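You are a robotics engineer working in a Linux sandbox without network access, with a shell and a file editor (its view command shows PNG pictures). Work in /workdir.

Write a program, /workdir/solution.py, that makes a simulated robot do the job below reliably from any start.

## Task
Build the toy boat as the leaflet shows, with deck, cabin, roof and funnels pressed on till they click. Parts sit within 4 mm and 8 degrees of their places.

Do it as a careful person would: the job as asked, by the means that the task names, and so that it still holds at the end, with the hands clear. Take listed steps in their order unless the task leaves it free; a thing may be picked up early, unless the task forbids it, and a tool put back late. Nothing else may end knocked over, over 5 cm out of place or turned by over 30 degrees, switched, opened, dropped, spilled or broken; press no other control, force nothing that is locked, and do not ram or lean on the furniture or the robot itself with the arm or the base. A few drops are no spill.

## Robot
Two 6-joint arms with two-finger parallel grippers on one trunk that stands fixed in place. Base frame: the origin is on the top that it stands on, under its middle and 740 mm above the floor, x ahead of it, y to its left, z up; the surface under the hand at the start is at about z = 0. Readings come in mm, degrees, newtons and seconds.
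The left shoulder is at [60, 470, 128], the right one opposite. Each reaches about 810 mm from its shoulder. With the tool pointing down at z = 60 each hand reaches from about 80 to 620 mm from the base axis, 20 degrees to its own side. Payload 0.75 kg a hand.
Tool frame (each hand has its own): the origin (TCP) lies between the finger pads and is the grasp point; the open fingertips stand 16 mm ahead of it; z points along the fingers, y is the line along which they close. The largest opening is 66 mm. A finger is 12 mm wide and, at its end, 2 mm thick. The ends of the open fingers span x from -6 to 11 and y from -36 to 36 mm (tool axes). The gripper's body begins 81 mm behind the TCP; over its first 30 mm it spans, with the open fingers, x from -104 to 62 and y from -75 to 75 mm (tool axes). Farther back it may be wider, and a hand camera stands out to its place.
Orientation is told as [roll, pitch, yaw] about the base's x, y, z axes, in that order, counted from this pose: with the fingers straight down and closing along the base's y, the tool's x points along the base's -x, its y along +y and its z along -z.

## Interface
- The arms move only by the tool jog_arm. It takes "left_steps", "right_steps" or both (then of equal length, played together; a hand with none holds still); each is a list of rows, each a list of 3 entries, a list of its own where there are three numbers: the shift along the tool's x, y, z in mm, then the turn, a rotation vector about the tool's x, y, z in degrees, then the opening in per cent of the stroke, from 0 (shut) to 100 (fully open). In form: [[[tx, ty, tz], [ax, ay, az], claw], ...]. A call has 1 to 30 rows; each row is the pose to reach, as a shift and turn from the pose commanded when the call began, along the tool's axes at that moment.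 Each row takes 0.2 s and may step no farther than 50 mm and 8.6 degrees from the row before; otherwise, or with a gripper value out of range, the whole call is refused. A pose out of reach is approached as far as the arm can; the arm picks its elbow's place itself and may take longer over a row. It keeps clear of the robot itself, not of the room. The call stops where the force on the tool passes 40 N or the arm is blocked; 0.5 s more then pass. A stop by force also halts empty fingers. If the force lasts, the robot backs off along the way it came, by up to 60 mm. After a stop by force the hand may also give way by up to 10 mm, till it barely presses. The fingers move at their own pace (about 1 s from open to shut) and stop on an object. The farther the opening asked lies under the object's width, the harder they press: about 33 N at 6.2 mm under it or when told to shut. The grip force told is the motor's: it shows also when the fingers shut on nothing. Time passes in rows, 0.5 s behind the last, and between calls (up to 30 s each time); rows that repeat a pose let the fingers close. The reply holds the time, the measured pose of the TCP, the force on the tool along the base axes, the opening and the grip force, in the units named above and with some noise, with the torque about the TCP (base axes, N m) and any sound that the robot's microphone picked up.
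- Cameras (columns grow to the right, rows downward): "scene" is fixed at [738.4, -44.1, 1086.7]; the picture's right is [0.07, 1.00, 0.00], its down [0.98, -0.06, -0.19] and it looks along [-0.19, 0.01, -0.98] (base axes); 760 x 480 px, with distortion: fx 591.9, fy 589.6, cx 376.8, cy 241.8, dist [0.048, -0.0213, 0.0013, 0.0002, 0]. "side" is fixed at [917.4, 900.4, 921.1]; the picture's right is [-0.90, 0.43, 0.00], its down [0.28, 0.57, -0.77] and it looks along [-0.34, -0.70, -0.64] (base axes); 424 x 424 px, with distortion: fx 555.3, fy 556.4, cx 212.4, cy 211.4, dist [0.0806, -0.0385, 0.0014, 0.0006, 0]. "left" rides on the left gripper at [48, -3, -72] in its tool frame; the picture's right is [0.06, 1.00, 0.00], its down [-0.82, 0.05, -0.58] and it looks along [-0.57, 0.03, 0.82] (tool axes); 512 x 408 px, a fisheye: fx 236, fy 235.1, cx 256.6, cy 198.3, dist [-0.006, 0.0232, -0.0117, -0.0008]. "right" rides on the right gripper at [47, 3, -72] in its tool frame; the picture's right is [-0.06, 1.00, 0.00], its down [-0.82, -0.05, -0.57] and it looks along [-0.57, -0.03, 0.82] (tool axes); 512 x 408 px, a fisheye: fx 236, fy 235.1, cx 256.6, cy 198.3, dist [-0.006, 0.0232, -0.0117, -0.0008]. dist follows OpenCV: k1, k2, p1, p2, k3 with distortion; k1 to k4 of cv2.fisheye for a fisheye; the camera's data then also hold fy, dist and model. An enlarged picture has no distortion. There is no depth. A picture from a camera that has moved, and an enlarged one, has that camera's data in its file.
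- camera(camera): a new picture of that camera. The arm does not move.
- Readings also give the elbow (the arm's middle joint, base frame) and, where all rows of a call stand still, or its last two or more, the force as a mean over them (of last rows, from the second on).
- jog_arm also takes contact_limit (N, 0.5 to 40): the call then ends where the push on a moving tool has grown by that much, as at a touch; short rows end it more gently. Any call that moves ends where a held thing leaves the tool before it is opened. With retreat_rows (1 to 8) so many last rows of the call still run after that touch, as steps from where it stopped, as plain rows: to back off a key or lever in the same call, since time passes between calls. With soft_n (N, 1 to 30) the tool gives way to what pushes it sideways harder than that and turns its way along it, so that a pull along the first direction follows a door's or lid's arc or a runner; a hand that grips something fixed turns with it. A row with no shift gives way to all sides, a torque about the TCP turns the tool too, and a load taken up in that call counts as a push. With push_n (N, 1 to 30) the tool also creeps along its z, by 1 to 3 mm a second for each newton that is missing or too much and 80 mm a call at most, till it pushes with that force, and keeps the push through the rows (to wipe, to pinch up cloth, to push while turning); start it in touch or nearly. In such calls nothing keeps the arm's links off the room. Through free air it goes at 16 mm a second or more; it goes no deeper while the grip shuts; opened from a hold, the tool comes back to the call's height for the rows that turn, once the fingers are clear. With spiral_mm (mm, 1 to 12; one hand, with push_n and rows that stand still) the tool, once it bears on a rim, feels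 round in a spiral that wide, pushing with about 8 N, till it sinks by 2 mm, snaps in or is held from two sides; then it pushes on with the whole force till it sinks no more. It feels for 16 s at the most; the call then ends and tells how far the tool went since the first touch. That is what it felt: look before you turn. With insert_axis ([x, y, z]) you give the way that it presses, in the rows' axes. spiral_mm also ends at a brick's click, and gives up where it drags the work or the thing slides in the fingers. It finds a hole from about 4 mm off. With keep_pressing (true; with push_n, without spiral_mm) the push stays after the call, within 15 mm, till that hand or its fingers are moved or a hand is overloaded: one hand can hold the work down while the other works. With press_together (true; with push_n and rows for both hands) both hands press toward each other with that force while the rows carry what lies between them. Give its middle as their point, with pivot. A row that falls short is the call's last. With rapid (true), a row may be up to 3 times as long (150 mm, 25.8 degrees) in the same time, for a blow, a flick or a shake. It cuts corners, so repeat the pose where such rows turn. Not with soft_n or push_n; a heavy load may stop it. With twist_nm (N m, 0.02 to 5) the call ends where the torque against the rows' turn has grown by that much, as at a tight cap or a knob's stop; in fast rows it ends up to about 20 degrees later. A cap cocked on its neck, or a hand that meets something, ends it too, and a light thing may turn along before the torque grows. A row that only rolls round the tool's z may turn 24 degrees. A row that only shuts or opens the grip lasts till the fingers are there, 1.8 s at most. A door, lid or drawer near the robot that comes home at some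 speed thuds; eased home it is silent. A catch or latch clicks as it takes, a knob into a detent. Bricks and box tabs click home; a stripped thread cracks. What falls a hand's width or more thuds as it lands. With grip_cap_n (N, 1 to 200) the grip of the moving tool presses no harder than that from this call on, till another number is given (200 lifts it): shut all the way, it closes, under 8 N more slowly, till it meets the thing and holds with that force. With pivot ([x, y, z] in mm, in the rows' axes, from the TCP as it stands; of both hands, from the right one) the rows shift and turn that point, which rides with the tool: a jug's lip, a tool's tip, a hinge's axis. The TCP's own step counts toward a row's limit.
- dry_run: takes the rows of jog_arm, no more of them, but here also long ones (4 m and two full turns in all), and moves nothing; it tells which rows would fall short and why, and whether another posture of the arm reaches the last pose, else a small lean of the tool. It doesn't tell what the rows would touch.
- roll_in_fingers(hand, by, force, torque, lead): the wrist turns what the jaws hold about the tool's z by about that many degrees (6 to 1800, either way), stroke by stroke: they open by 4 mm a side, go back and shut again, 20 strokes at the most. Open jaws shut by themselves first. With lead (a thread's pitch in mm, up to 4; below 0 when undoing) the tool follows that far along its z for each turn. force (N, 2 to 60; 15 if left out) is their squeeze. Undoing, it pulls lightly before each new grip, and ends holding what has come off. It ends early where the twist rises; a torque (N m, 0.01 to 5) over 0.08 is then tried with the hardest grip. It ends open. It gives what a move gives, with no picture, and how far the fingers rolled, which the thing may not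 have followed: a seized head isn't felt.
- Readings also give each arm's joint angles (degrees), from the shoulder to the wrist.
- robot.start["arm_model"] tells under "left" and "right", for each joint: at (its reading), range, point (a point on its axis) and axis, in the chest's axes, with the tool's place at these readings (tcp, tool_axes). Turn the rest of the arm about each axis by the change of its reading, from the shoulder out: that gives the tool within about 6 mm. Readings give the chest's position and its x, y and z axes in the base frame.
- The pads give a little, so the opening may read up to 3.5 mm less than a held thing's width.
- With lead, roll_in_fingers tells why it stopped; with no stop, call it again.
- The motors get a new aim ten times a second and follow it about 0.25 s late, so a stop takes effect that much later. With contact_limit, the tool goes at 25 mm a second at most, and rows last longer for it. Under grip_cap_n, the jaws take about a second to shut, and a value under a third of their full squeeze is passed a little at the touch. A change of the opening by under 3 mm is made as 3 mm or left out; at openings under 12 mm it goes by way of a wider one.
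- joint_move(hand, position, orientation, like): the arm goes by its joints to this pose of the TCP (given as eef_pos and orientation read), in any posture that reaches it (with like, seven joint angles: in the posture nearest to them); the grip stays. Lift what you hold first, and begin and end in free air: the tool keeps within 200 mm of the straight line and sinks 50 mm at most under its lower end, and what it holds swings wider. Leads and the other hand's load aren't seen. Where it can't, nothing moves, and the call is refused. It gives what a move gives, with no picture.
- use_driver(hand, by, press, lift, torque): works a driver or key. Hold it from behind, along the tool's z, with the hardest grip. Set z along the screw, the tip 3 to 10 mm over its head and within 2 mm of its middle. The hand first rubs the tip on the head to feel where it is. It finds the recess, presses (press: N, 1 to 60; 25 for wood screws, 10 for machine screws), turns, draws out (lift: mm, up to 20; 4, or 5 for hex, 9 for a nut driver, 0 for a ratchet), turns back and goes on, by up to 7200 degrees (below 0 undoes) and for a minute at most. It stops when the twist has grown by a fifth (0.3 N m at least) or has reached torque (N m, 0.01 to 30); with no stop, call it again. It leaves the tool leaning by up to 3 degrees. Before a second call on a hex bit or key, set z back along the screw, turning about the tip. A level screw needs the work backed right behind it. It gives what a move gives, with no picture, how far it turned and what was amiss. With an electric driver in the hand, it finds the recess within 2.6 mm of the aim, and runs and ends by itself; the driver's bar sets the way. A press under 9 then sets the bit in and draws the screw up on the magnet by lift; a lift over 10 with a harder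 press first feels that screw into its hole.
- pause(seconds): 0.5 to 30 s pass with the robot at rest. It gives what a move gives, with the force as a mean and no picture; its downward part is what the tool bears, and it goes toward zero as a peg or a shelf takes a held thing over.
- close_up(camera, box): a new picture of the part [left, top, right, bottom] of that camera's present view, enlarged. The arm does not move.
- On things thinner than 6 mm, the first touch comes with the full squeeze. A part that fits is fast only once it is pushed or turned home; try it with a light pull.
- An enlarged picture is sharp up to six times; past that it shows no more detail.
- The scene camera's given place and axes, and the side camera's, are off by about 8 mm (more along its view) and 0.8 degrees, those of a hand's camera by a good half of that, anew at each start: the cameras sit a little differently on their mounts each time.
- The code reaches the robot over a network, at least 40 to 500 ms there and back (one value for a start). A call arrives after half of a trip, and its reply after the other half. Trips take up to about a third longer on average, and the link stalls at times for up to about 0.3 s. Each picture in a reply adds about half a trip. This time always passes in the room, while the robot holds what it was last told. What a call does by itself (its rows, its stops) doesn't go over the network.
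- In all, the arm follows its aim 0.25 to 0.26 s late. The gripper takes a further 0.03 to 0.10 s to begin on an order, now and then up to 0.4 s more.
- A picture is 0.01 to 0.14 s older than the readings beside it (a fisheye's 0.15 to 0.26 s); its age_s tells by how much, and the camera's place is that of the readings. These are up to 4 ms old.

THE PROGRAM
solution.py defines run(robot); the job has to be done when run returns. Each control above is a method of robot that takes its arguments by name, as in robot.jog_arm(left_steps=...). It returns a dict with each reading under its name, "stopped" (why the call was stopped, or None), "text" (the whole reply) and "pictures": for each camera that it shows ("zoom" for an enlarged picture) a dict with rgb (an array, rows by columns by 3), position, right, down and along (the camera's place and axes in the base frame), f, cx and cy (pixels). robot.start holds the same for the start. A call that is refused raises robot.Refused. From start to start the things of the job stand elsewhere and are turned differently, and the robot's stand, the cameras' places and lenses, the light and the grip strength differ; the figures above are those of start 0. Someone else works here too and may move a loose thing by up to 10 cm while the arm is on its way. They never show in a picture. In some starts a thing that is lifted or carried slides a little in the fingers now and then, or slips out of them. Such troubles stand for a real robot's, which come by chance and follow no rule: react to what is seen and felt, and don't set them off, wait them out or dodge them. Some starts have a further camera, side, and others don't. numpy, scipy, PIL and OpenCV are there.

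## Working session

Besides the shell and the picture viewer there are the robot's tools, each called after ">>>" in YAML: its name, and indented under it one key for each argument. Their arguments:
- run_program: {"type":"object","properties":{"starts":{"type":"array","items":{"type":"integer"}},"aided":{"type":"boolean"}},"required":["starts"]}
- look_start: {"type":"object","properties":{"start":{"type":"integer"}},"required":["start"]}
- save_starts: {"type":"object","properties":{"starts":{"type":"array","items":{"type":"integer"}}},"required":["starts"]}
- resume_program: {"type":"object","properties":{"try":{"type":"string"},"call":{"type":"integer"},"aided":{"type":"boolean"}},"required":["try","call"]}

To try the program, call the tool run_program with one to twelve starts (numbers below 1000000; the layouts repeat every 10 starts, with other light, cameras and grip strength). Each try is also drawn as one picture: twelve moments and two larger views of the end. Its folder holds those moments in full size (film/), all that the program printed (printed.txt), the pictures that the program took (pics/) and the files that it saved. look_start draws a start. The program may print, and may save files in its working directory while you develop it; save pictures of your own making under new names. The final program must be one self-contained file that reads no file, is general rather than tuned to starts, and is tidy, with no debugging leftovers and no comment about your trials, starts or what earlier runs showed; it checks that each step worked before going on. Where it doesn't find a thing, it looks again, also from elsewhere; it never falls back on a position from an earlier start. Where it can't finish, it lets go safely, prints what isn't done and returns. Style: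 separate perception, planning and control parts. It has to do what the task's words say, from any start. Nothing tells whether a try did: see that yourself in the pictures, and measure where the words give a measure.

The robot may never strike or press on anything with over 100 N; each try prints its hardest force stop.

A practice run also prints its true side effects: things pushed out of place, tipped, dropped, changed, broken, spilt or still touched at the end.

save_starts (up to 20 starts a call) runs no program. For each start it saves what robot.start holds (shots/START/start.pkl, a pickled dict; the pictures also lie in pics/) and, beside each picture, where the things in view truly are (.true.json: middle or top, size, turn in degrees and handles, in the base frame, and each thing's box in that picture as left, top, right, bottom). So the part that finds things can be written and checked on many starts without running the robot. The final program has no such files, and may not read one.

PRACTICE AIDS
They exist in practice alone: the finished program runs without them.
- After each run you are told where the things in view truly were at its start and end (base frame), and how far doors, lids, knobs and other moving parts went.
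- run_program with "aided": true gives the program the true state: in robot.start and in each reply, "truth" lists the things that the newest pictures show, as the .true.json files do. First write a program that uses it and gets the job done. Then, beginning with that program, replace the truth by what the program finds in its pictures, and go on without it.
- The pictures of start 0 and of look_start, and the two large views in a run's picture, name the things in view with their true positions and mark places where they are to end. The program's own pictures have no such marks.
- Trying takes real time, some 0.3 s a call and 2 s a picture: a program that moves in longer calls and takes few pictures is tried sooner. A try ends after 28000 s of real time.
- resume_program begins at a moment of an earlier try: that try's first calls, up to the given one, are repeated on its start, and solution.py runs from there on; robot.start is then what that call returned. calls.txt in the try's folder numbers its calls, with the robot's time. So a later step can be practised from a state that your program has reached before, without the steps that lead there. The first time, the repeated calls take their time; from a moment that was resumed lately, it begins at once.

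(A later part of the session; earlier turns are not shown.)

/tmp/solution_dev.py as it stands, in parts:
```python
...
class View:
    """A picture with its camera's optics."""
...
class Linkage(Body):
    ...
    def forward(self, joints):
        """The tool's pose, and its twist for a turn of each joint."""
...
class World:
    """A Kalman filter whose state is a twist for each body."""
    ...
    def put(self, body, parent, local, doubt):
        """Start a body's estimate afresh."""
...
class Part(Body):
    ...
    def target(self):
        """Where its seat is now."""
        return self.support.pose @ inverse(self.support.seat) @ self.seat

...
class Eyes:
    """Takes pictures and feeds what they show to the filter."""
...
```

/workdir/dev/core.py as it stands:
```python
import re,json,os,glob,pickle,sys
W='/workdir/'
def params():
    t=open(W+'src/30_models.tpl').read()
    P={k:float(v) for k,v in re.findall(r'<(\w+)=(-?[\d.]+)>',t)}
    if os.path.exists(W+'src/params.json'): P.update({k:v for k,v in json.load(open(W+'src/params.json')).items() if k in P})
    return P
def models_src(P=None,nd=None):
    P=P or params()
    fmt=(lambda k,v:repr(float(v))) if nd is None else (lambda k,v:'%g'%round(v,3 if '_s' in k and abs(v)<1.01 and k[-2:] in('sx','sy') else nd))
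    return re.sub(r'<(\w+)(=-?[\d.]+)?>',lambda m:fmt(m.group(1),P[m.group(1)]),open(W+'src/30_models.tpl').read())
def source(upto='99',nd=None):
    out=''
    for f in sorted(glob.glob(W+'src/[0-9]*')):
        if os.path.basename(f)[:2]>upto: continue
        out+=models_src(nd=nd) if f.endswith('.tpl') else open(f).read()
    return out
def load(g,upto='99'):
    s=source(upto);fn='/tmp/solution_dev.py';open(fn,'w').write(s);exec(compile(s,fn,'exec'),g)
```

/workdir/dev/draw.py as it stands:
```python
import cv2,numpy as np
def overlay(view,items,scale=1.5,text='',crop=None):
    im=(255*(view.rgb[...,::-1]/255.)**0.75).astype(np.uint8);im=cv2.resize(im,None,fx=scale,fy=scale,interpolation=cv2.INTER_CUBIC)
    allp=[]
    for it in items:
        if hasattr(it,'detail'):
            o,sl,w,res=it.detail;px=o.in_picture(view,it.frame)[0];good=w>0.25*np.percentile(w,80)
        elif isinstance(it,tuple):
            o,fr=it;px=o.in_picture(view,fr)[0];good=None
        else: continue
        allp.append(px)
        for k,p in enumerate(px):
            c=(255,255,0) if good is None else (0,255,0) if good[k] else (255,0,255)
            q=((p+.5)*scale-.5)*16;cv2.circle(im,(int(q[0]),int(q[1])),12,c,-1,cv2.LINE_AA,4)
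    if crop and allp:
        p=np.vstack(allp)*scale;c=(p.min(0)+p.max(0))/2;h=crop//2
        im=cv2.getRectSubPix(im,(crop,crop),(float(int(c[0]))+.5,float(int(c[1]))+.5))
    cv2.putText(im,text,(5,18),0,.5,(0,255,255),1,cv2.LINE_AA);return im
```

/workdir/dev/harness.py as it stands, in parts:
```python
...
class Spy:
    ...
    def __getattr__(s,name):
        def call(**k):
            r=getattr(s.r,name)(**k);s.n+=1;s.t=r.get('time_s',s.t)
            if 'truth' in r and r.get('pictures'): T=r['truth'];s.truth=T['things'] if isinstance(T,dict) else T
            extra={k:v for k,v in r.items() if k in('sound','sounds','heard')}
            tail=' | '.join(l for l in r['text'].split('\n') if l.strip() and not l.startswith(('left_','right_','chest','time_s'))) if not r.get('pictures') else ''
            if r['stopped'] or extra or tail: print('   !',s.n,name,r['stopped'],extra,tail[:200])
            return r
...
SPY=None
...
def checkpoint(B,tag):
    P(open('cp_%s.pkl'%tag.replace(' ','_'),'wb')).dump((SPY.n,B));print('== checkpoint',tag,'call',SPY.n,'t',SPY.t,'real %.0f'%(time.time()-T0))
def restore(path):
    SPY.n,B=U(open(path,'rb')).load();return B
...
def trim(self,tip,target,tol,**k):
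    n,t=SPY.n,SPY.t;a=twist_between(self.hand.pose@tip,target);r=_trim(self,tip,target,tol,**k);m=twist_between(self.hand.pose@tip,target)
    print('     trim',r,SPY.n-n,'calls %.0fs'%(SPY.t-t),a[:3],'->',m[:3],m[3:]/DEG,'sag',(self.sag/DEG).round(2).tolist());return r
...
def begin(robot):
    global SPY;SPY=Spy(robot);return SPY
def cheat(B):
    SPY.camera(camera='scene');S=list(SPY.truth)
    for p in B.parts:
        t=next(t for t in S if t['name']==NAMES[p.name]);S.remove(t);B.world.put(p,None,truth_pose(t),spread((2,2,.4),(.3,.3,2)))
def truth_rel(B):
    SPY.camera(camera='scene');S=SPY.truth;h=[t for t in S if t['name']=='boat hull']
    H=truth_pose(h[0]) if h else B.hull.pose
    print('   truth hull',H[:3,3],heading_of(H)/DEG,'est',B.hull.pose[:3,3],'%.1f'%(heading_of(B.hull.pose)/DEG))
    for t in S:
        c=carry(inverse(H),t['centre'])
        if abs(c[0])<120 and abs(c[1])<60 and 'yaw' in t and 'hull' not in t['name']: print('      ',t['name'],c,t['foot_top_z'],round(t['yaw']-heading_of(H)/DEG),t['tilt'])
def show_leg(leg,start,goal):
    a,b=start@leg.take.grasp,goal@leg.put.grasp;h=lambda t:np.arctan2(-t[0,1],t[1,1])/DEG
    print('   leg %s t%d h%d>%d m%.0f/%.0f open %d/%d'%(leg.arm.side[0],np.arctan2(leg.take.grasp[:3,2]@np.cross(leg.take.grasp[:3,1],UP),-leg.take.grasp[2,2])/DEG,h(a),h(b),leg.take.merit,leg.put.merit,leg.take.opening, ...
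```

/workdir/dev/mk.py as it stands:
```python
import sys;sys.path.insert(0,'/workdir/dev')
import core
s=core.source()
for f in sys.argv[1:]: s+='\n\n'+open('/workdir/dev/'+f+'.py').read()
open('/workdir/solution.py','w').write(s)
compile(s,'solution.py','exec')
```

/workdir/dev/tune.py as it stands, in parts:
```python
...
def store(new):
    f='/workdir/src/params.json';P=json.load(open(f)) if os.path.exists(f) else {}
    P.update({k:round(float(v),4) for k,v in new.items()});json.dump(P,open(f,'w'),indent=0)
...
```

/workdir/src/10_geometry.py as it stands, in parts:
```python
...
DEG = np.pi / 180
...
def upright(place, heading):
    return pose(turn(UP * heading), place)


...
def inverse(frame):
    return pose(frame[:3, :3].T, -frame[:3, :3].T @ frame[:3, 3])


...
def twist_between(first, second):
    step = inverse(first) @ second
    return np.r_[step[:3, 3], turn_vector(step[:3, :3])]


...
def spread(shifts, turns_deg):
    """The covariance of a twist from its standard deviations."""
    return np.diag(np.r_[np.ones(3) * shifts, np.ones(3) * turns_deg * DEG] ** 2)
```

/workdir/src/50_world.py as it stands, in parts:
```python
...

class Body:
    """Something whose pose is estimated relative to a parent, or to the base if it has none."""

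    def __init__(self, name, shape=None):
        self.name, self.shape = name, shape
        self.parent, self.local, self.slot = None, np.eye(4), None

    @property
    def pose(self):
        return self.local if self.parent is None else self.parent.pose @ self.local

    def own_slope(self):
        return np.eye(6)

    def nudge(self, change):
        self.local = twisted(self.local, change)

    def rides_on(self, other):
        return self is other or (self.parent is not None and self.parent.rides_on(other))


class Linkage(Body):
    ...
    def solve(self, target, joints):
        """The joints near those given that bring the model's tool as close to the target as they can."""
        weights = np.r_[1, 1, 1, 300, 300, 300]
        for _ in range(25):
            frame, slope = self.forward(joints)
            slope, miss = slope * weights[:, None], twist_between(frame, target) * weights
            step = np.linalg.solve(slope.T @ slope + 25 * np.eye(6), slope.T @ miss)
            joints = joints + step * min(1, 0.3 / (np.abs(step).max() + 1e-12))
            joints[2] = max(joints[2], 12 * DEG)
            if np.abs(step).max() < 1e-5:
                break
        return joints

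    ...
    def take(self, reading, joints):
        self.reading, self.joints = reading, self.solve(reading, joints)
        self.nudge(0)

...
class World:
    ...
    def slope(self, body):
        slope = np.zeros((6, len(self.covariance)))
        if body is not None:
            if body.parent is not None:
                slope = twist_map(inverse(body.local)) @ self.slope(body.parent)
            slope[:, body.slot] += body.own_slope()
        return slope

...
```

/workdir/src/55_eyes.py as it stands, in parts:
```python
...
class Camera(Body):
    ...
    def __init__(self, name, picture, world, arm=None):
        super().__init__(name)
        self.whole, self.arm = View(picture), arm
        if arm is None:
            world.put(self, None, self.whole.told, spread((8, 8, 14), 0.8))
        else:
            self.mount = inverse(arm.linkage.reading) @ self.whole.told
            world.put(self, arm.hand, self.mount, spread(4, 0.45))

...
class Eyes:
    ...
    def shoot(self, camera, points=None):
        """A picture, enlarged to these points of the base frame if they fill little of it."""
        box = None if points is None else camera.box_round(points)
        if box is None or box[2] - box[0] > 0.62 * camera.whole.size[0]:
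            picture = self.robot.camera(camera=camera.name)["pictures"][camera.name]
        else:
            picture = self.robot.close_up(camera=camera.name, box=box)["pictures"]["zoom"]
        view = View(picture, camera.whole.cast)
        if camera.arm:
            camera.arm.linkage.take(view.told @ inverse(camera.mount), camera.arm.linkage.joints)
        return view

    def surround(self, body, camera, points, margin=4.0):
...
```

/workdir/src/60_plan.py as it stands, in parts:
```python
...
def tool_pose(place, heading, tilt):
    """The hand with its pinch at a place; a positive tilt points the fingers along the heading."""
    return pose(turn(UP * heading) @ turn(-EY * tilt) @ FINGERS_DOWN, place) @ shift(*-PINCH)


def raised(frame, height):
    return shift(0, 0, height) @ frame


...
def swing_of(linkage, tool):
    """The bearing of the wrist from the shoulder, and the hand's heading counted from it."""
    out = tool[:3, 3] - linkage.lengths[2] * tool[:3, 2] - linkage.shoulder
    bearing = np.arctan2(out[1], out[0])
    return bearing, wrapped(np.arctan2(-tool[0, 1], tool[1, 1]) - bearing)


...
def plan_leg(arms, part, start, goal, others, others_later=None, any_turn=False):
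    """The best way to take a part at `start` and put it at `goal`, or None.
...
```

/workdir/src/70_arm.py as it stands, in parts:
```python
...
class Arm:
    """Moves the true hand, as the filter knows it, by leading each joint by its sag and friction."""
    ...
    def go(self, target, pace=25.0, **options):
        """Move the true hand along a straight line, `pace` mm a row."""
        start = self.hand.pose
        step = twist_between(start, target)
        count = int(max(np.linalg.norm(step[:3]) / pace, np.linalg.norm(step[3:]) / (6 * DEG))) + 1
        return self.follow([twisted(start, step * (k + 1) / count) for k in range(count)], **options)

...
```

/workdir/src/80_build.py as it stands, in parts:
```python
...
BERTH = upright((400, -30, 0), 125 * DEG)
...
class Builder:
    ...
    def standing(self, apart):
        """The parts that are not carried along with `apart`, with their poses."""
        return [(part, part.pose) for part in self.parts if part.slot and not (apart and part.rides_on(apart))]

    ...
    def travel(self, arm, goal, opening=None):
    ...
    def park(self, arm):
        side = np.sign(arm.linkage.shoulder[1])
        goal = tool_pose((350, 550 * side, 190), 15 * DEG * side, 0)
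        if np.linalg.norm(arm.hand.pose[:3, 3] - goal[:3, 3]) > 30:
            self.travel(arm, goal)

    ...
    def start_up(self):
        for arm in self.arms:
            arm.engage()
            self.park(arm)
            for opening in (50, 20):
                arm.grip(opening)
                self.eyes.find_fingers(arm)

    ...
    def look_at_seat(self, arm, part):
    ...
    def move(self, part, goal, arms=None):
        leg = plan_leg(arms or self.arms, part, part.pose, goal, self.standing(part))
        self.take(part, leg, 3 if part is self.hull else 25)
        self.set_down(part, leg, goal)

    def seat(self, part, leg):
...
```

```bash
cd /workdir; python - <<'E'
s=open('src/50_world.py').read()
old=s[s.index("            step = np.linalg.solve(slope.T @ slope + 25"):s.index("            if np.abs(step).max() < 1e-5")]
new='''            step = np.linalg.solve(slope.T @ slope + 25 * np.eye(6), slope.T @ miss)
            if joints[2] + step[2] < STRAIGHTEST:
                step = np.linalg.solve(slope.T @ slope + np.diag([25, 25, 1e12, 25, 25, 25]), slope.T @ miss)
                step[2] = (STRAIGHTEST - joints[2]) / 2
            joints = joints + step * min(1, 0.3 / (np.abs(step).max() + 1e-12))
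'''
s=s.replace(old,new).replace("class Body:",'STRAIGHTEST = 12 * DEG\n\n\nclass Body:',1)
open('src/50_world.py','w').write(s)
s=open('dev/harness.py').read()
s=s.replace("('left_','right_','chest','time_s')","('left_','right_','chest','time_s','right joints allow','left joints allow','stops so far')")
s+='''_shoot=Eyes.shoot
def shoot(self,camera,points=None):
    b=camera.arm and camera.arm.linkage.reading;v=_shoot(self,camera,points)
    if camera.arm:
        d=twist_between(b,camera.arm.linkage.reading)
        if np.linalg.norm(d[:3])>0.5: print('     jump',d[:3],d[3:]/DEG*10)
    return v
Eyes.shoot=shoot
'''
open('dev/harness.py','w').write(s)
import json
p=json.load(open('src/params.json'));p['FLOOR']=5.0;json.dump(p,open('src/params.json','w'),indent=0)
E
cat > dev/f2.py <<'E'
def run(robot):
    begin(robot);B=restore('/workdir/runs/013_start3/cp_fore_weight_held.pkl');a=B.arms[0];p=B.parts[2]
    p.seat=p.seat@upright((0,0,0),np.pi)
    print(p.target(),p.pose)
    hand_at=lambda h:raised(p.target(),h)@inverse(p.local)
    if abs(swing_of(a.linkage,hand_at(0))[1])>2.6: p.seat=p.seat@upright((0,0,0),np.pi)
    miss=lambda:twist_between(p.target(),p.pose)
    B.travel(a,hand_at(28));print(miss());B.look_at_seat(a,p);print(miss())
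    for k in range(2):
        a.go(hand_at(10),4);print('go',miss());B.look_at_seat(a,p);print(miss())
        a.trim(p.local, raised(p.target(), 9), np.r_[0.3, 0.3, 2, np.array([1, 1, 0.6]) * DEG]);print('trim',miss())
        for j in range(3):
            r=SPY.pause(seconds=.5);print(r['right_eef_pos'],r['right_orientation'],r['right_joint angles'],a.linkage.reading[:3,3]);a.take(r);print('pause',miss())
            B.look_at_seat(a,p);print(miss())
E
python dev/mk.py harness f2
```

```text
(no output)
```

>>> resume_program:
  try: "013_start3"
  call: 82
  aided: true

```text
start 3: the program ran to its end; ended at 226 s after 33 calls; force stops 0; side effects: boat ballast1 is still touched; picture: runs/015_start3/film.png
truly, at the start (base frame, mm): boat hull middle [481.0, -47.0, 20.0], turned 89.0 degrees; ballast weight middle [611.0, -302.0, 15.0], turned 174.0 degrees; ballast weight middle [617.0, -252.0, 15.0], turned 174.0 degrees; paddle wheel axle middle [495.0, -260.0, 31.0], turned 174.0 degrees; boat mast middle [429.0, 258.0, 51.0], turned 92.0 degrees; toy captain middle [484.0, 261.0, 25.0], turned 92.0 degrees; orange lifebuoy middle [547.0, 255.0, 9.0], turned 92.0 degrees; white lifebuoy middle [611.0, 258.0, 9.0], turned 92.0 degrees; boat deck middle [513.0, -369.0, 22.0], turned 174.0 degrees; boat cabin middle [609.0, 151.0, 24.0], turned 92.0 degrees; cabin roof middle [529.0, 147.0, 15.0], turned 92.0 degrees; boat funnel middle [435.0, 118.0, 22.0], turned 92.0 degrees; boat funnel middle [432.0, 176.0, 22.0], turned 92.0 degrees; boat leaflet middle [198.0, 119.0, 133.0], turned 89.0 degrees; small red t-shirt middle [204.0, -254.0, 11.0], its own corners (two of the hem, then the upper outer ends) [[95.0, -281.0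, 12.0], [95.0, -207.0, 8.0], [174.0, -188.0, 9.0], [176.0, -319.0, 11.0]], the middle of its top edge [92.0, -259.0, 8.0], 27% lying open; deck parts tray middle [524.0, -318.0, 7.0], turned 84.0 degrees
truly, at the end (base frame, mm): boat hull middle [401.0, -29.0, 20.0], turned 124.0 degrees; ballast weight middle [438.0, -85.0, 16.0], turned 125.0 degrees; ballast weight middle [387.0, -2.0, 27.0], turned -57.0 degrees; paddle wheel axle middle [495.0, -260.0, 31.0], turned 174.0 degrees; boat mast middle [429.0, 258.0, 51.0], turned 92.0 degrees; toy captain middle [484.0, 261.0, 25.0], turned 92.0 degrees; orange lifebuoy middle [547.0, 255.0, 9.0], turned 92.0 degrees; white lifebuoy middle [611.0, 258.0, 9.0], turned 92.0 degrees; boat deck middle [513.0, -369.0, 22.0], turned 174.0 degrees; boat cabin middle [609.0, 151.0, 24.0], turned 92.0 degrees; cabin roof middle [529.0, 147.0, 15.0], turned 92.0 degrees; boat funnel middle [435.0, 118.0, 22.0], turned 92.0 degrees; boat funnel middle [432.0, 176.0, 22.0], turned 92.0 degrees; boat leaflet middle [198.0, 119.0, 133.0], turned 89.0 degrees; cabin parts tray middle [522.0, 192.0, 9.0], turned 92.0 degrees; small red t-shirt middle [204.0, -254.0, 11.0], its own corners (two of the hem, then the upper outer ends) [[95.0, -281.0, 12.0], [95.0, -207.0, 8.0], [174.0, -188.0, 9.0], [176.0, -319.0, 11.0]], the middle of its top edge [92.0, -259.0, 8.0], 27% lying open
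s1.00 [0. 0. 0.] [ 0.1  0.1 -0. ] 0.2s
     see 95 right hull+ m0.85 c0.00 s0.07 [ 0.3 -0.1 -0.2] [ 0.   0.2 -0.2] 0.1s
[-2.4  1.4 10.2 -0.  -0.   0. ]
[384.2, 0.4, 41.8] [-0.8, -13.5, 127.2] [50.9, 47.1, 0.0, 53.0, 13.3, 76.2, -79.0] [384.4   3.2  42.1]
pause [-0.2 -0.3  9.9 -0.  -0.   0. ]
     jump [-2.2 -1.7  0.5] [-1.6  0.1 -0.4]
     see 97 right fore weight m0.75 c0.49 s1.00 [ 0. -0.  0.] [-0.  -0.2  0.1] 0.2s
     see 97 right hull+ m0.85 c0.01 s0.07 [ 0.1 -0.  -0.1] [-0.2 -0.  -0. ] 0.1s
[-2.4  1.2 10.  -0.  -0.   0. ]
[384.1, 0.4, 41.4] [-0.8, -13.5, 127.2] [50.9, 47.1, 0.0, 53.0, 13.3, 76.2, -79.0] [384.2   3.2  41.8]
pause [-0.1 -0.4  9.6 -0.  -0.   0. ]
     jump [-2.3 -1.5  0.3] [-1.9  0.1 -0.4]
     see 99 right fore weight m0.74 c0.50 s1.00 [-0.  -0.1  0. ] [-0.2  0.2  0.1] 0.2s
     see 99 right hull+ m0.84 c0.00 s0.07 [0.  0.1 0. ] [-0.1  0.3 -0.1] 0.1s
[-2.5  0.9  9.9 -0.  -0.   0. ]
go [ 0.1  0.1  7.5 -0.   0.  -0. ]
     jump [-2.3 -1.3  0.2] [-1.7  0.6  0.3]
     see 101 right fore weight m0.75 c0.50 s1.00 [-0.   0.  -0.1] [ 0.  -0.1 -0.1] 0.2s
     see 101 right hull+ m0.83 c0.00 s0.07 [0.  0.1 0. ] [-0.1  0.2 -0. ] 0.1s
[-2.2  1.3  7.8 -0.  -0.  -0. ]
     trim False 8 calls 24s [ 2.2 -1.3  1.2] -> [-0.7 -1.7 -0.8] [-0.7  0.3  0.2] sag [-0.02, -1.67, -0.59, 0.11, 0.18, -0.0]
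trim [ 0.7  1.7  9.8  0.  -0.  -0. ]
[386.0, 0.3, 41.4] [-1.8, -13.4, 127.2] [50.9, 46.5, 0.0, 54.2, 13.0, 74.6, -79.1] [386.    0.3  41.6]
pause [ 0.7  1.6  9.6  0.  -0.  -0. ]
     jump [-2.4 -1.5  0.3] [-1.3  0.  -0. ]
     see 111 right fore weight m0.78 c0.52 s1.00 [0. 0. 0.] [ 0.  -0.1  0.1] 0.2s
     see 111 right hull+ m0.85 c0.00 s0.06 [0.4 0.2 0. ] [-0.1  0.1 -0.1] 0.1s
[-1.4  3.1  9.9  0.  -0.  -0. ]
[386.1, 0.2, 41.1] [-1.8, -13.4, 127.2] [50.9, 46.5, 0.0, 54.2, 13.0, 74.6, -79.1] [385.8   3.1  41.7]
pause [ 1.2  1.8  9.2  0.  -0.  -0. ]
     jump [-2.3 -1.5  0.3] [-1.6  0.1  0.1]
     see 113 right fore weight m0.77 c0.55 s1.00 [ 0.  -0.1  0.1] [-0.2  0.1  0. ] 0.2s
     see 113 right hull+ m0.86 c0.00 s0.06 [0.  0.  0.1] [-0.1 -0.  -0. ] 0.1s
[-1.2  3.   9.6  0.  -0.  -0. ]
[386.1, 0.2, 40.9] [-1.8, -13.4, 127.2] [50.9, 46.6, 0.0, 54.2, 13.0, 74.6, -79.1] [385.9   3.   41.4]
pause [ 1.2  1.8  9.1  0.  -0.  -0. ]
     jump [-2.3 -1.4  0.3] [-1.9  0.2  0.3]
     see 115 right fore weight m0.77 c0.53 s1.00 [ 0. -0.  0.] [ 0.1 -0.1  0. ] 0.2s
     see 115 right hull+ m0.85 c0.00 s0.06 [0.1 0.  0.1] [-0.1  0.1 -0. ] 0.1s
[-1.2  3.   9.4  0.  -0.   0. ]
```

```bash
cd /workdir; cat runs/015_start3/printed.txt | cut -c1-200
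```

```text
[[  0.5   0.8  -0.  386.2]
 [ -0.8   0.5  -0.   -2.8]
 [ -0.    0.    1.    6.3]
 [  0.    0.    0.    1. ]] [[  -1.    -0.1    0.   616.9]
 [   0.1   -1.     0.  -251.4]
 [   0.     0.     1.    36.8]
 [   0.     0.     0.     1. ]]
[ 0.9  2.2 31.1  0.  -0.   0. ]
     jump [-2.5 -1.3  0.3] [-1.9  0.2  0.4]
     see 85 right fore weight m0.77 c0.59 s1.00 [ 0.8 -0.2  0.5] [0.2 1.1 0.4] 0.3s
     see 85 right hull+ m0.88 c0.91 s0.14 [2.  1.1 0.9] [ 0.1  0.1 -0.4] 0.1s
[ 0.9  3.7 31.1  0.   0.   0. ]
go [ 0.1  1.3 10.3  0.   0.   0. ]
     jump [-2.3 -1.5  0.4] [-1.8  0.7 -0.1]
     see 87 right fore weight m0.74 c0.46 s1.00 [ 0.   0.1 -0. ] [ 0.4 -0.3 -0.2] 0.2s
     see 87 right hull+ m0.86 c0.07 s0.06 [ 0.3  0.  -0.4] [-0.1  0.2 -0.1] 0.1s
[-2.2  2.6 10.6  0.  -0.   0. ]
     trim True 6 calls 21s [ 2.1 -2.6 -1.6] -> [ 0.3 -0.3 -1.2] [0.1 0.2 0. ] sag [-0.02, -1.52, -0.68, 0.11, 0.2, -0.0]
trim [-0.3  0.3 10.2 -0.  -0.  -0. ]
[384.4, 0.4, 42.0] [-0.9, -13.6, 127.2] [50.9, 47.1, 0.0, 53.0, 13.3, 76.2, -79.0] [384.6   0.5  42.2]
pause [-0.3  0.1 10.  -0.  -0.  -0. ]
     jump [-2.2 -1.7  0.5] [-2.1  0.9 -0.3]
     see 95 right fore weight m0.76 c0.55 s1.00 [0. 0. 0.] [ 0.1  0.1 -0. ] 0.2s
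     see 95 right hull+ m0.85 c0.00 s0.07 [ 0.3 -0.1 -0.2] [ 0.   0.2 -0.2] 0.1s
[-2.4  1.4 10.2 -0.  -0.   0. ]
[384.2, 0.4, 41.8] [-0.8, -13.5, 127.2] [50.9, 47.1, 0.0, 53.0, 13.3, 76.2, -79.0] [384.4   3.2  42.1]
pause [-0.2 -0.3  9.9 -0.  -0.   0. ]
     jump [-2.2 -1.7  0.5] [-1.6  0.1 -0.4]
     see 97 right fore weight m0.75 c0.49 s1.00 [ 0. -0.  0.] [-0.  -0.2  0.1] 0.2s
     see 97 right hull+ m0.85 c0.01 s0.07 [ 0.1 -0.  -0.1] [-0.2 -0.  -0. ] 0.1s
[-2.4  1.2 10.  -0.  -0.   0. ]
[384.1, 0.4, 41.4] [-0.8, -13.5, 127.2] [50.9, 47.1, 0.0, 53.0, 13.3, 76.2, -79.0] [384.2   3.2  41.8]
pause [-0.1 -0.4  9.6 -0.  -0.   0. ]
     jump [-2.3 -1.5  0.3] [-1.9  0.1 -0.4]
     see 99 right fore weight m0.74 c0.50 s1.00 [-0.  -0.1  0. ] [-0.2  0.2  0.1] 0.2s
     see 99 right hull+ m0.84 c0.00 s0.07 [0.  0.1 0. ] [-0.1  0.3 -0.1] 0.1s
[-2.5  0.9  9.9 -0.  -0.   0. ]
go [ 0.1  0.1  7.5 -0.   0.  -0. ]
     jump [-2.3 -1.3  0.2] [-1.7  0.6  0.3]
     see 101 right fore weight m0.75 c0.50 s1.00 [-0.   0.  -0.1] [ 0.  -0.1 -0.1] 0.2s
     see 101 right hull+ m0.83 c0.00 s0.07 [0.  0.1 0. ] [-0.1  0.2 -0. ] 0.1s
[-2.2  1.3  7.8 -0.  -0.  -0. ]
     trim False 8 calls 24s [ 2.2 -1.3  1.2] -> [-0.7 -1.7 -0.8] [-0.7  0.3  0.2] sag [-0.02, -1.67, -0.59, 0.11, 0.18, -0.0]
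trim [ 0.7  1.7  9.8  0.  -0.  -0. ]
[386.0, 0.3, 41.4] [-1.8, -13.4, 127.2] [50.9, 46.5, 0.0, 54.2, 13.0, 74.6, -79.1] [386.    0.3  41.6]
pause [ 0.7  1.6  9.6  0.  -0.  -0. ]
     jump [-2.4 -1.5  0.3] [-1.3  0.  -0. ]
     see 111 right fore weight m0.78 c0.52 s1.00 [0. 0. 0.] [ 0.  -0.1  0.1] 0.2s
     see 111 right hull+ m0.85 c0.00 s0.06 [0.4 0.2 0. ] [-0.1  0.1 -0.1] 0.1s
[-1.4  3.1  9.9  0.  -0.  -0. ]
[386.1, 0.2, 41.1] [-1.8, -13.4, 127.2] [50.9, 46.5, 0.0, 54.2, 13.0, 74.6, -79.1] [385.8   3.1  41.7]
pause [ 1.2  1.8  9.2  0.  -0.  -0. ]
     jump [-2.3 -1.5  0.3] [-1.6  0.1  0.1]
     see 113 right fore weight m0.77 c0.55 s1.00 [ 0.  -0.1  0.1] [-0.2  0.1  0. ] 0.2s
     see 113 right hull+ m0.86 c0.00 s0.06 [0.  0.  0.1] [-0.1 -0.  -0. ] 0.1s
[-1.2  3.   9.6  0.  -0.  -0. ]
[386.1, 0.2, 40.9] [-1.8, -13.4, 127.2] [50.9, 46.6, 0.0, 54.2, 13.0, 74.6, -79.1] [385.9   3.   41.4]
pause [ 1.2  1.8  9.1  0.  -0.  -0. ]
     jump [-2.3 -1.4  0.3] [-1.9  0.2  0.3]
     see 115 right fore weight m0.77 c0.53 s1.00 [ 0. -0.  0.] [ 0.1 -0.1  0. ] 0.2s
     see 115 right hull+ m0.85 c0.00 s0.06 [0.1 0.  0.1] [-0.1  0.1 -0. ] 0.1s
[-1.2  3.   9.4  0.  -0.   0. ]
```

```bash
cd /workdir; python - <<'E'
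s=open('src/55_eyes.py').read()
s=s.replace('''        view = View(picture, camera.whole.cast)
        if camera.arm:
            camera.arm.linkage.take(view.told @ inverse(camera.mount), camera.arm.linkage.joints)
        return view
''','''        return View(picture, camera.whole.cast)
''')
s=s.replace('''            self.mount = inverse(arm.linkage.reading) @ self.whole.told
            world.put(self, arm.hand, self.mount, spread(4, 0.45))''','''            world.put(self, arm.hand, inverse(arm.linkage.reading) @ self.whole.told, spread(4, 0.45))''')
open('src/55_eyes.py','w').write(s)
s=open('dev/harness.py').read()
s=s[:s.index('_shoot=Eyes.shoot')]
open('dev/harness.py','w').write(s)
E
cat > dev/f1.py <<'E'
def run(robot):
    B=Builder(begin(robot));B.start_up();cheat(B);checkpoint(B,'up')
    B.move(B.hull,BERTH,B.arms[:1]);truth_rel(B);checkpoint(B,'hull')
    for p in B.parts[1:9]+B.parts[11:]:
        leg=plan_leg(B.arms,p,p.pose,p.target(),B.standing(p));show_leg(leg,p.pose,p.target())
        B.take(p,leg);checkpoint(B,p.name+' held');B.seat(p,leg);B.park(leg.arm);truth_rel(B);checkpoint(B,p.name)
E
python dev/mk.py harness f1
python - <<'E'
import sys,pickle;sys.path.insert(0,'dev')
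import core;core.load(globals())
np.set_printoptions(suppress=True,precision=1,linewidth=200)
st=pickle.load(open('shots/3/start.pkl','rb'))
print(st['arm_model']['right']['range'])
class R: start=st
w=World();a=Arm(R,'right',w);L=a.linkage
T=tool_pose((639,-186,74),0.1,0.25)
j=L.solve(T,L.joints);print(j/DEG,twist_between(T,L.forward(j)[0]))
T=tool_pose((700,-186,74),0.1,0.25)
j=L.solve(T,L.joints);print(j/DEG,twist_between(T,L.forward(j)[0]))
E
```

```text
[[-175.0, 175.0], [-104.0, 70.0], [0.0, 0.0], [2.0, 178.0], [-175.0, 175.0], [-105.0, 126.0], [-175.0, 175.0]]
[27.8 64.3 12.  -5.3 89.4 21.3] [ 7.6 -3.   0.1 -0.  -0.   0. ]
[25.3 65.5 12.  -4.7 83.3 19. ] [ 42.6 -14.7  -0.5  -0.   -0.1   0. ]
```

>>> run_program:
  starts: [3]
  aided: true

```text
start 3: the program ran to its end; ended at 856 s after 383 calls; force stops 3, the hardest at 44 N; side effects: none; picture: runs/016_start3/film.png
truly, at the start (base frame, mm): boat hull middle [481.0, -47.0, 20.0], turned 89.0 degrees; ballast weight middle [611.0, -302.0, 15.0], turned 174.0 degrees; ballast weight middle [617.0, -252.0, 15.0], turned 174.0 degrees; paddle wheel axle middle [495.0, -260.0, 31.0], turned 174.0 degrees; boat mast middle [429.0, 258.0, 51.0], turned 92.0 degrees; toy captain middle [484.0, 261.0, 25.0], turned 92.0 degrees; orange lifebuoy middle [547.0, 255.0, 9.0], turned 92.0 degrees; white lifebuoy middle [611.0, 258.0, 9.0], turned 92.0 degrees; boat deck middle [513.0, -369.0, 22.0], turned 174.0 degrees; boat cabin middle [609.0, 151.0, 24.0], turned 92.0 degrees; cabin roof middle [529.0, 147.0, 15.0], turned 92.0 degrees; boat funnel middle [435.0, 118.0, 22.0], turned 92.0 degrees; boat funnel middle [432.0, 176.0, 22.0], turned 92.0 degrees; boat leaflet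 middle [198.0, 119.0, 133.0], turned 89.0 degrees; small red t-shirt middle [204.0, -254.0, 11.0], its own corners (two of the hem, then the upper outer ends) [[95.0, -281.0, 12.0], [95.0, -207.0, 8.0], [174.0, -188.0, 9.0], [176.0, -319.0, 11.0]], the middle of its top edge [92.0, -259.0, 8.0], 27% lying open; deck parts tray middle [524.0, -318.0, 7.0], turned 84.0 degrees
truly, at the end (base frame, mm): boat hull middle [396.0, -31.0, 20.0], turned 125.0 degrees; ballast weight middle [436.0, -86.0, 16.0], turned 125.0 degrees; ballast weight middle [379.0, -7.0, 16.0], turned -56.0 degrees; paddle wheel axle middle [416.0, -60.0, 29.0], turned -145.0 degrees; boat mast middle [354.0, 30.0, 92.0], turned 67.0 degrees; toy captain middle [374.0, 2.0, 66.0], turned 125.0 degrees; orange lifebuoy middle [547.0, 255.0, 9.0], turned 93.0 degrees; white lifebuoy middle [611.0, 258.0, 9.0], turned 93.0 degrees; boat deck middle [396.0, -31.0, 54.0], turned 125.0 degrees; boat cabin middle [408.0, -48.0, 65.0], turned 124.0 degrees; cabin roof middle [408.0, -48.0, 91.0], turned 124.0 degrees; boat funnel middle [419.0, -64.0, 108.0], turned 96.0 degrees; boat funnel middle [397.0, -31.0, 108.0], turned 36.0 degrees; deck parts tray middle [524.0, -318.0, 7.0], turned 84.0 degrees; small red t-shirt middle [204.0, -254.0, 11.0], its own corners (two of the hem, then the upper outer ends) [[95.0, -281.0, 12.0], [95.0, -207.0, 8.0], [174.0, -188.0, 9.0], [176.0, -319.0, 11.0]], the middle of its top edge [92.0, -259.0, 8.0], 27% lying open; cabin parts tray middle [522.0, 192.0, 9.0], turned 93.0 degrees
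 -> [ 0.7 -0.6 -0.6] [-0.8 -1.6 -0. ] sag [0.0, -0.19, -0.19, -0.17, -0.02, 0.18]
== checkpoint mast held call 360 t 797.9 real 655
     see 362 left mast m0.73 c0.42 s0.74 [ 1.  -1.3 -0.2] [-1.1 -1.2  0. ] 0.3s
     see 362 left hull+ m0.80 c0.60 s0.17 [ 0.  -0.7  0.1] [-0.3  0.5  0.1] 1.5s
     see 362 left deck m0.87 c0.92 s0.43 [0.3 0.1 0.2] [-0.9  0.3 -0.1] 0.2s
     see 364 left mast m0.75 c0.37 s0.74 [-0.   0.1 -0.1] [0.1 0.  0. ] 0.3s
     see 364 left hull+ m0.77 c0.60 s0.12 [-0.6 -0.   0. ] [ 0.1  0.7 -0.1] 1.0s
     see 364 left deck m0.86 c0.86 s0.36 [ 0.2 -0.   0.3] [-0.4  0.2 -0.2] 0.2s
     trim False 8 calls 25s [-0.4  0.8 -2.3] -> [-0.3 -1.4  1.8] [-0.7  0.7 -0.3] sag [0.0, -0.01, -0.32, -0.14, 0.03, 0.18]
   372 hover mast [ 0.4  1.6 16.7] [ 0.7 -0.7  0.3]
     see 373 left mast m0.73 c0.36 s0.74 [-0.3  0.2  0.2] [ 0.1  0.4 -0. ] 0.3s
     see 373 left hull+ m0.73 c0.57 s0.09 [-0.6  0.2  0. ] [-0.   0.8 -0.1] 1.2s
     see 373 left deck m0.86 c0.92 s0.30 [0.2 0.  0.1] [ 0.5 -0.2  0.1] 0.2s
   373 seen mast [ 0.1  1.8 17.2] [ 0.8 -0.4  0.3]
   374 down mast [-0.  -0.  -0.6] [-0.   0.1  0.2] F [-0.6  0.1  0.5] w 17.6
   375 press 4 mast [-0.  -0.3 -0.9] [-0.   0.1  0.2] F [ 0.8 -2.3  8.3] w 17.6
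     see 376 left mast m0.76 c0.44 s0.67 [-0.1  0.4  0. ] [ 0.4  0.  -0. ] 0.2s
     see 376 left hull+ m0.79 c0.58 s0.12 [ 0.4 -0.  -0.2] [-0.   0.5  0.1] 1.1s
     see 376 left deck m0.86 c0.88 s0.25 [ 0.4 -0.1  0.1] [-0.2  0.3  0.1] 0.2s
   376 seen mast [-0.4 -0.5 -0.5] [0.4 0.2 0.1]
     see 380 left mast m0.73 c0.44 s0.70 [-0.7  0.   0.3] [-1.   0.1  0. ] 0.3s
     see 380 left hull+ m0.73 c0.45 s0.14 [-0.1  0.3 -0.4] [-0.1  0.4  0.1] 1.3s
     see 380 left deck m0.86 c0.84 s0.32 [0.3 0.  0.2] [ 0.3 -0.3  0.2] 0.2s
   380 after mast [-0.5 -0.3  0.5] [-1.  0.  0.]
   truth hull [396. -31.   0.] 125.00000000000001 est [398.1 -32.8  -1.8] 124.6
       ballast weight [-68.   -1.2  16. ] [5.0, 27.0] 0 0
       ballast weight [29.4  0.2 16. ] [5.0, 27.0] -181 0
       paddle wheel axle [-35.2   0.3  29. ] [-2.0, 60.0] -270 11
       boat mast [74.1 -0.6 92. ] [45.0, 138.0] -58 0
       toy captain [39.7 -0.9 66. ] [45.0, 86.0] 0 0
       boat deck [-0.  0. 54.] [36.0, 71.0] 0 0
       boat cabin [-20.8  -0.1  65. ] [45.0, 84.0] -1 0
       cabin roof [-20.8  -0.1  91. ] [80.0, 102.0] -1 0
       boat funnel [-40.2   0.1 108. ] [90.0, 126.0] -29 0
       boat funnel [ -0.6  -0.8 108. ] [90.0, 126.0] -89 0
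== checkpoint mast call 383 t 855.9 real 716
```

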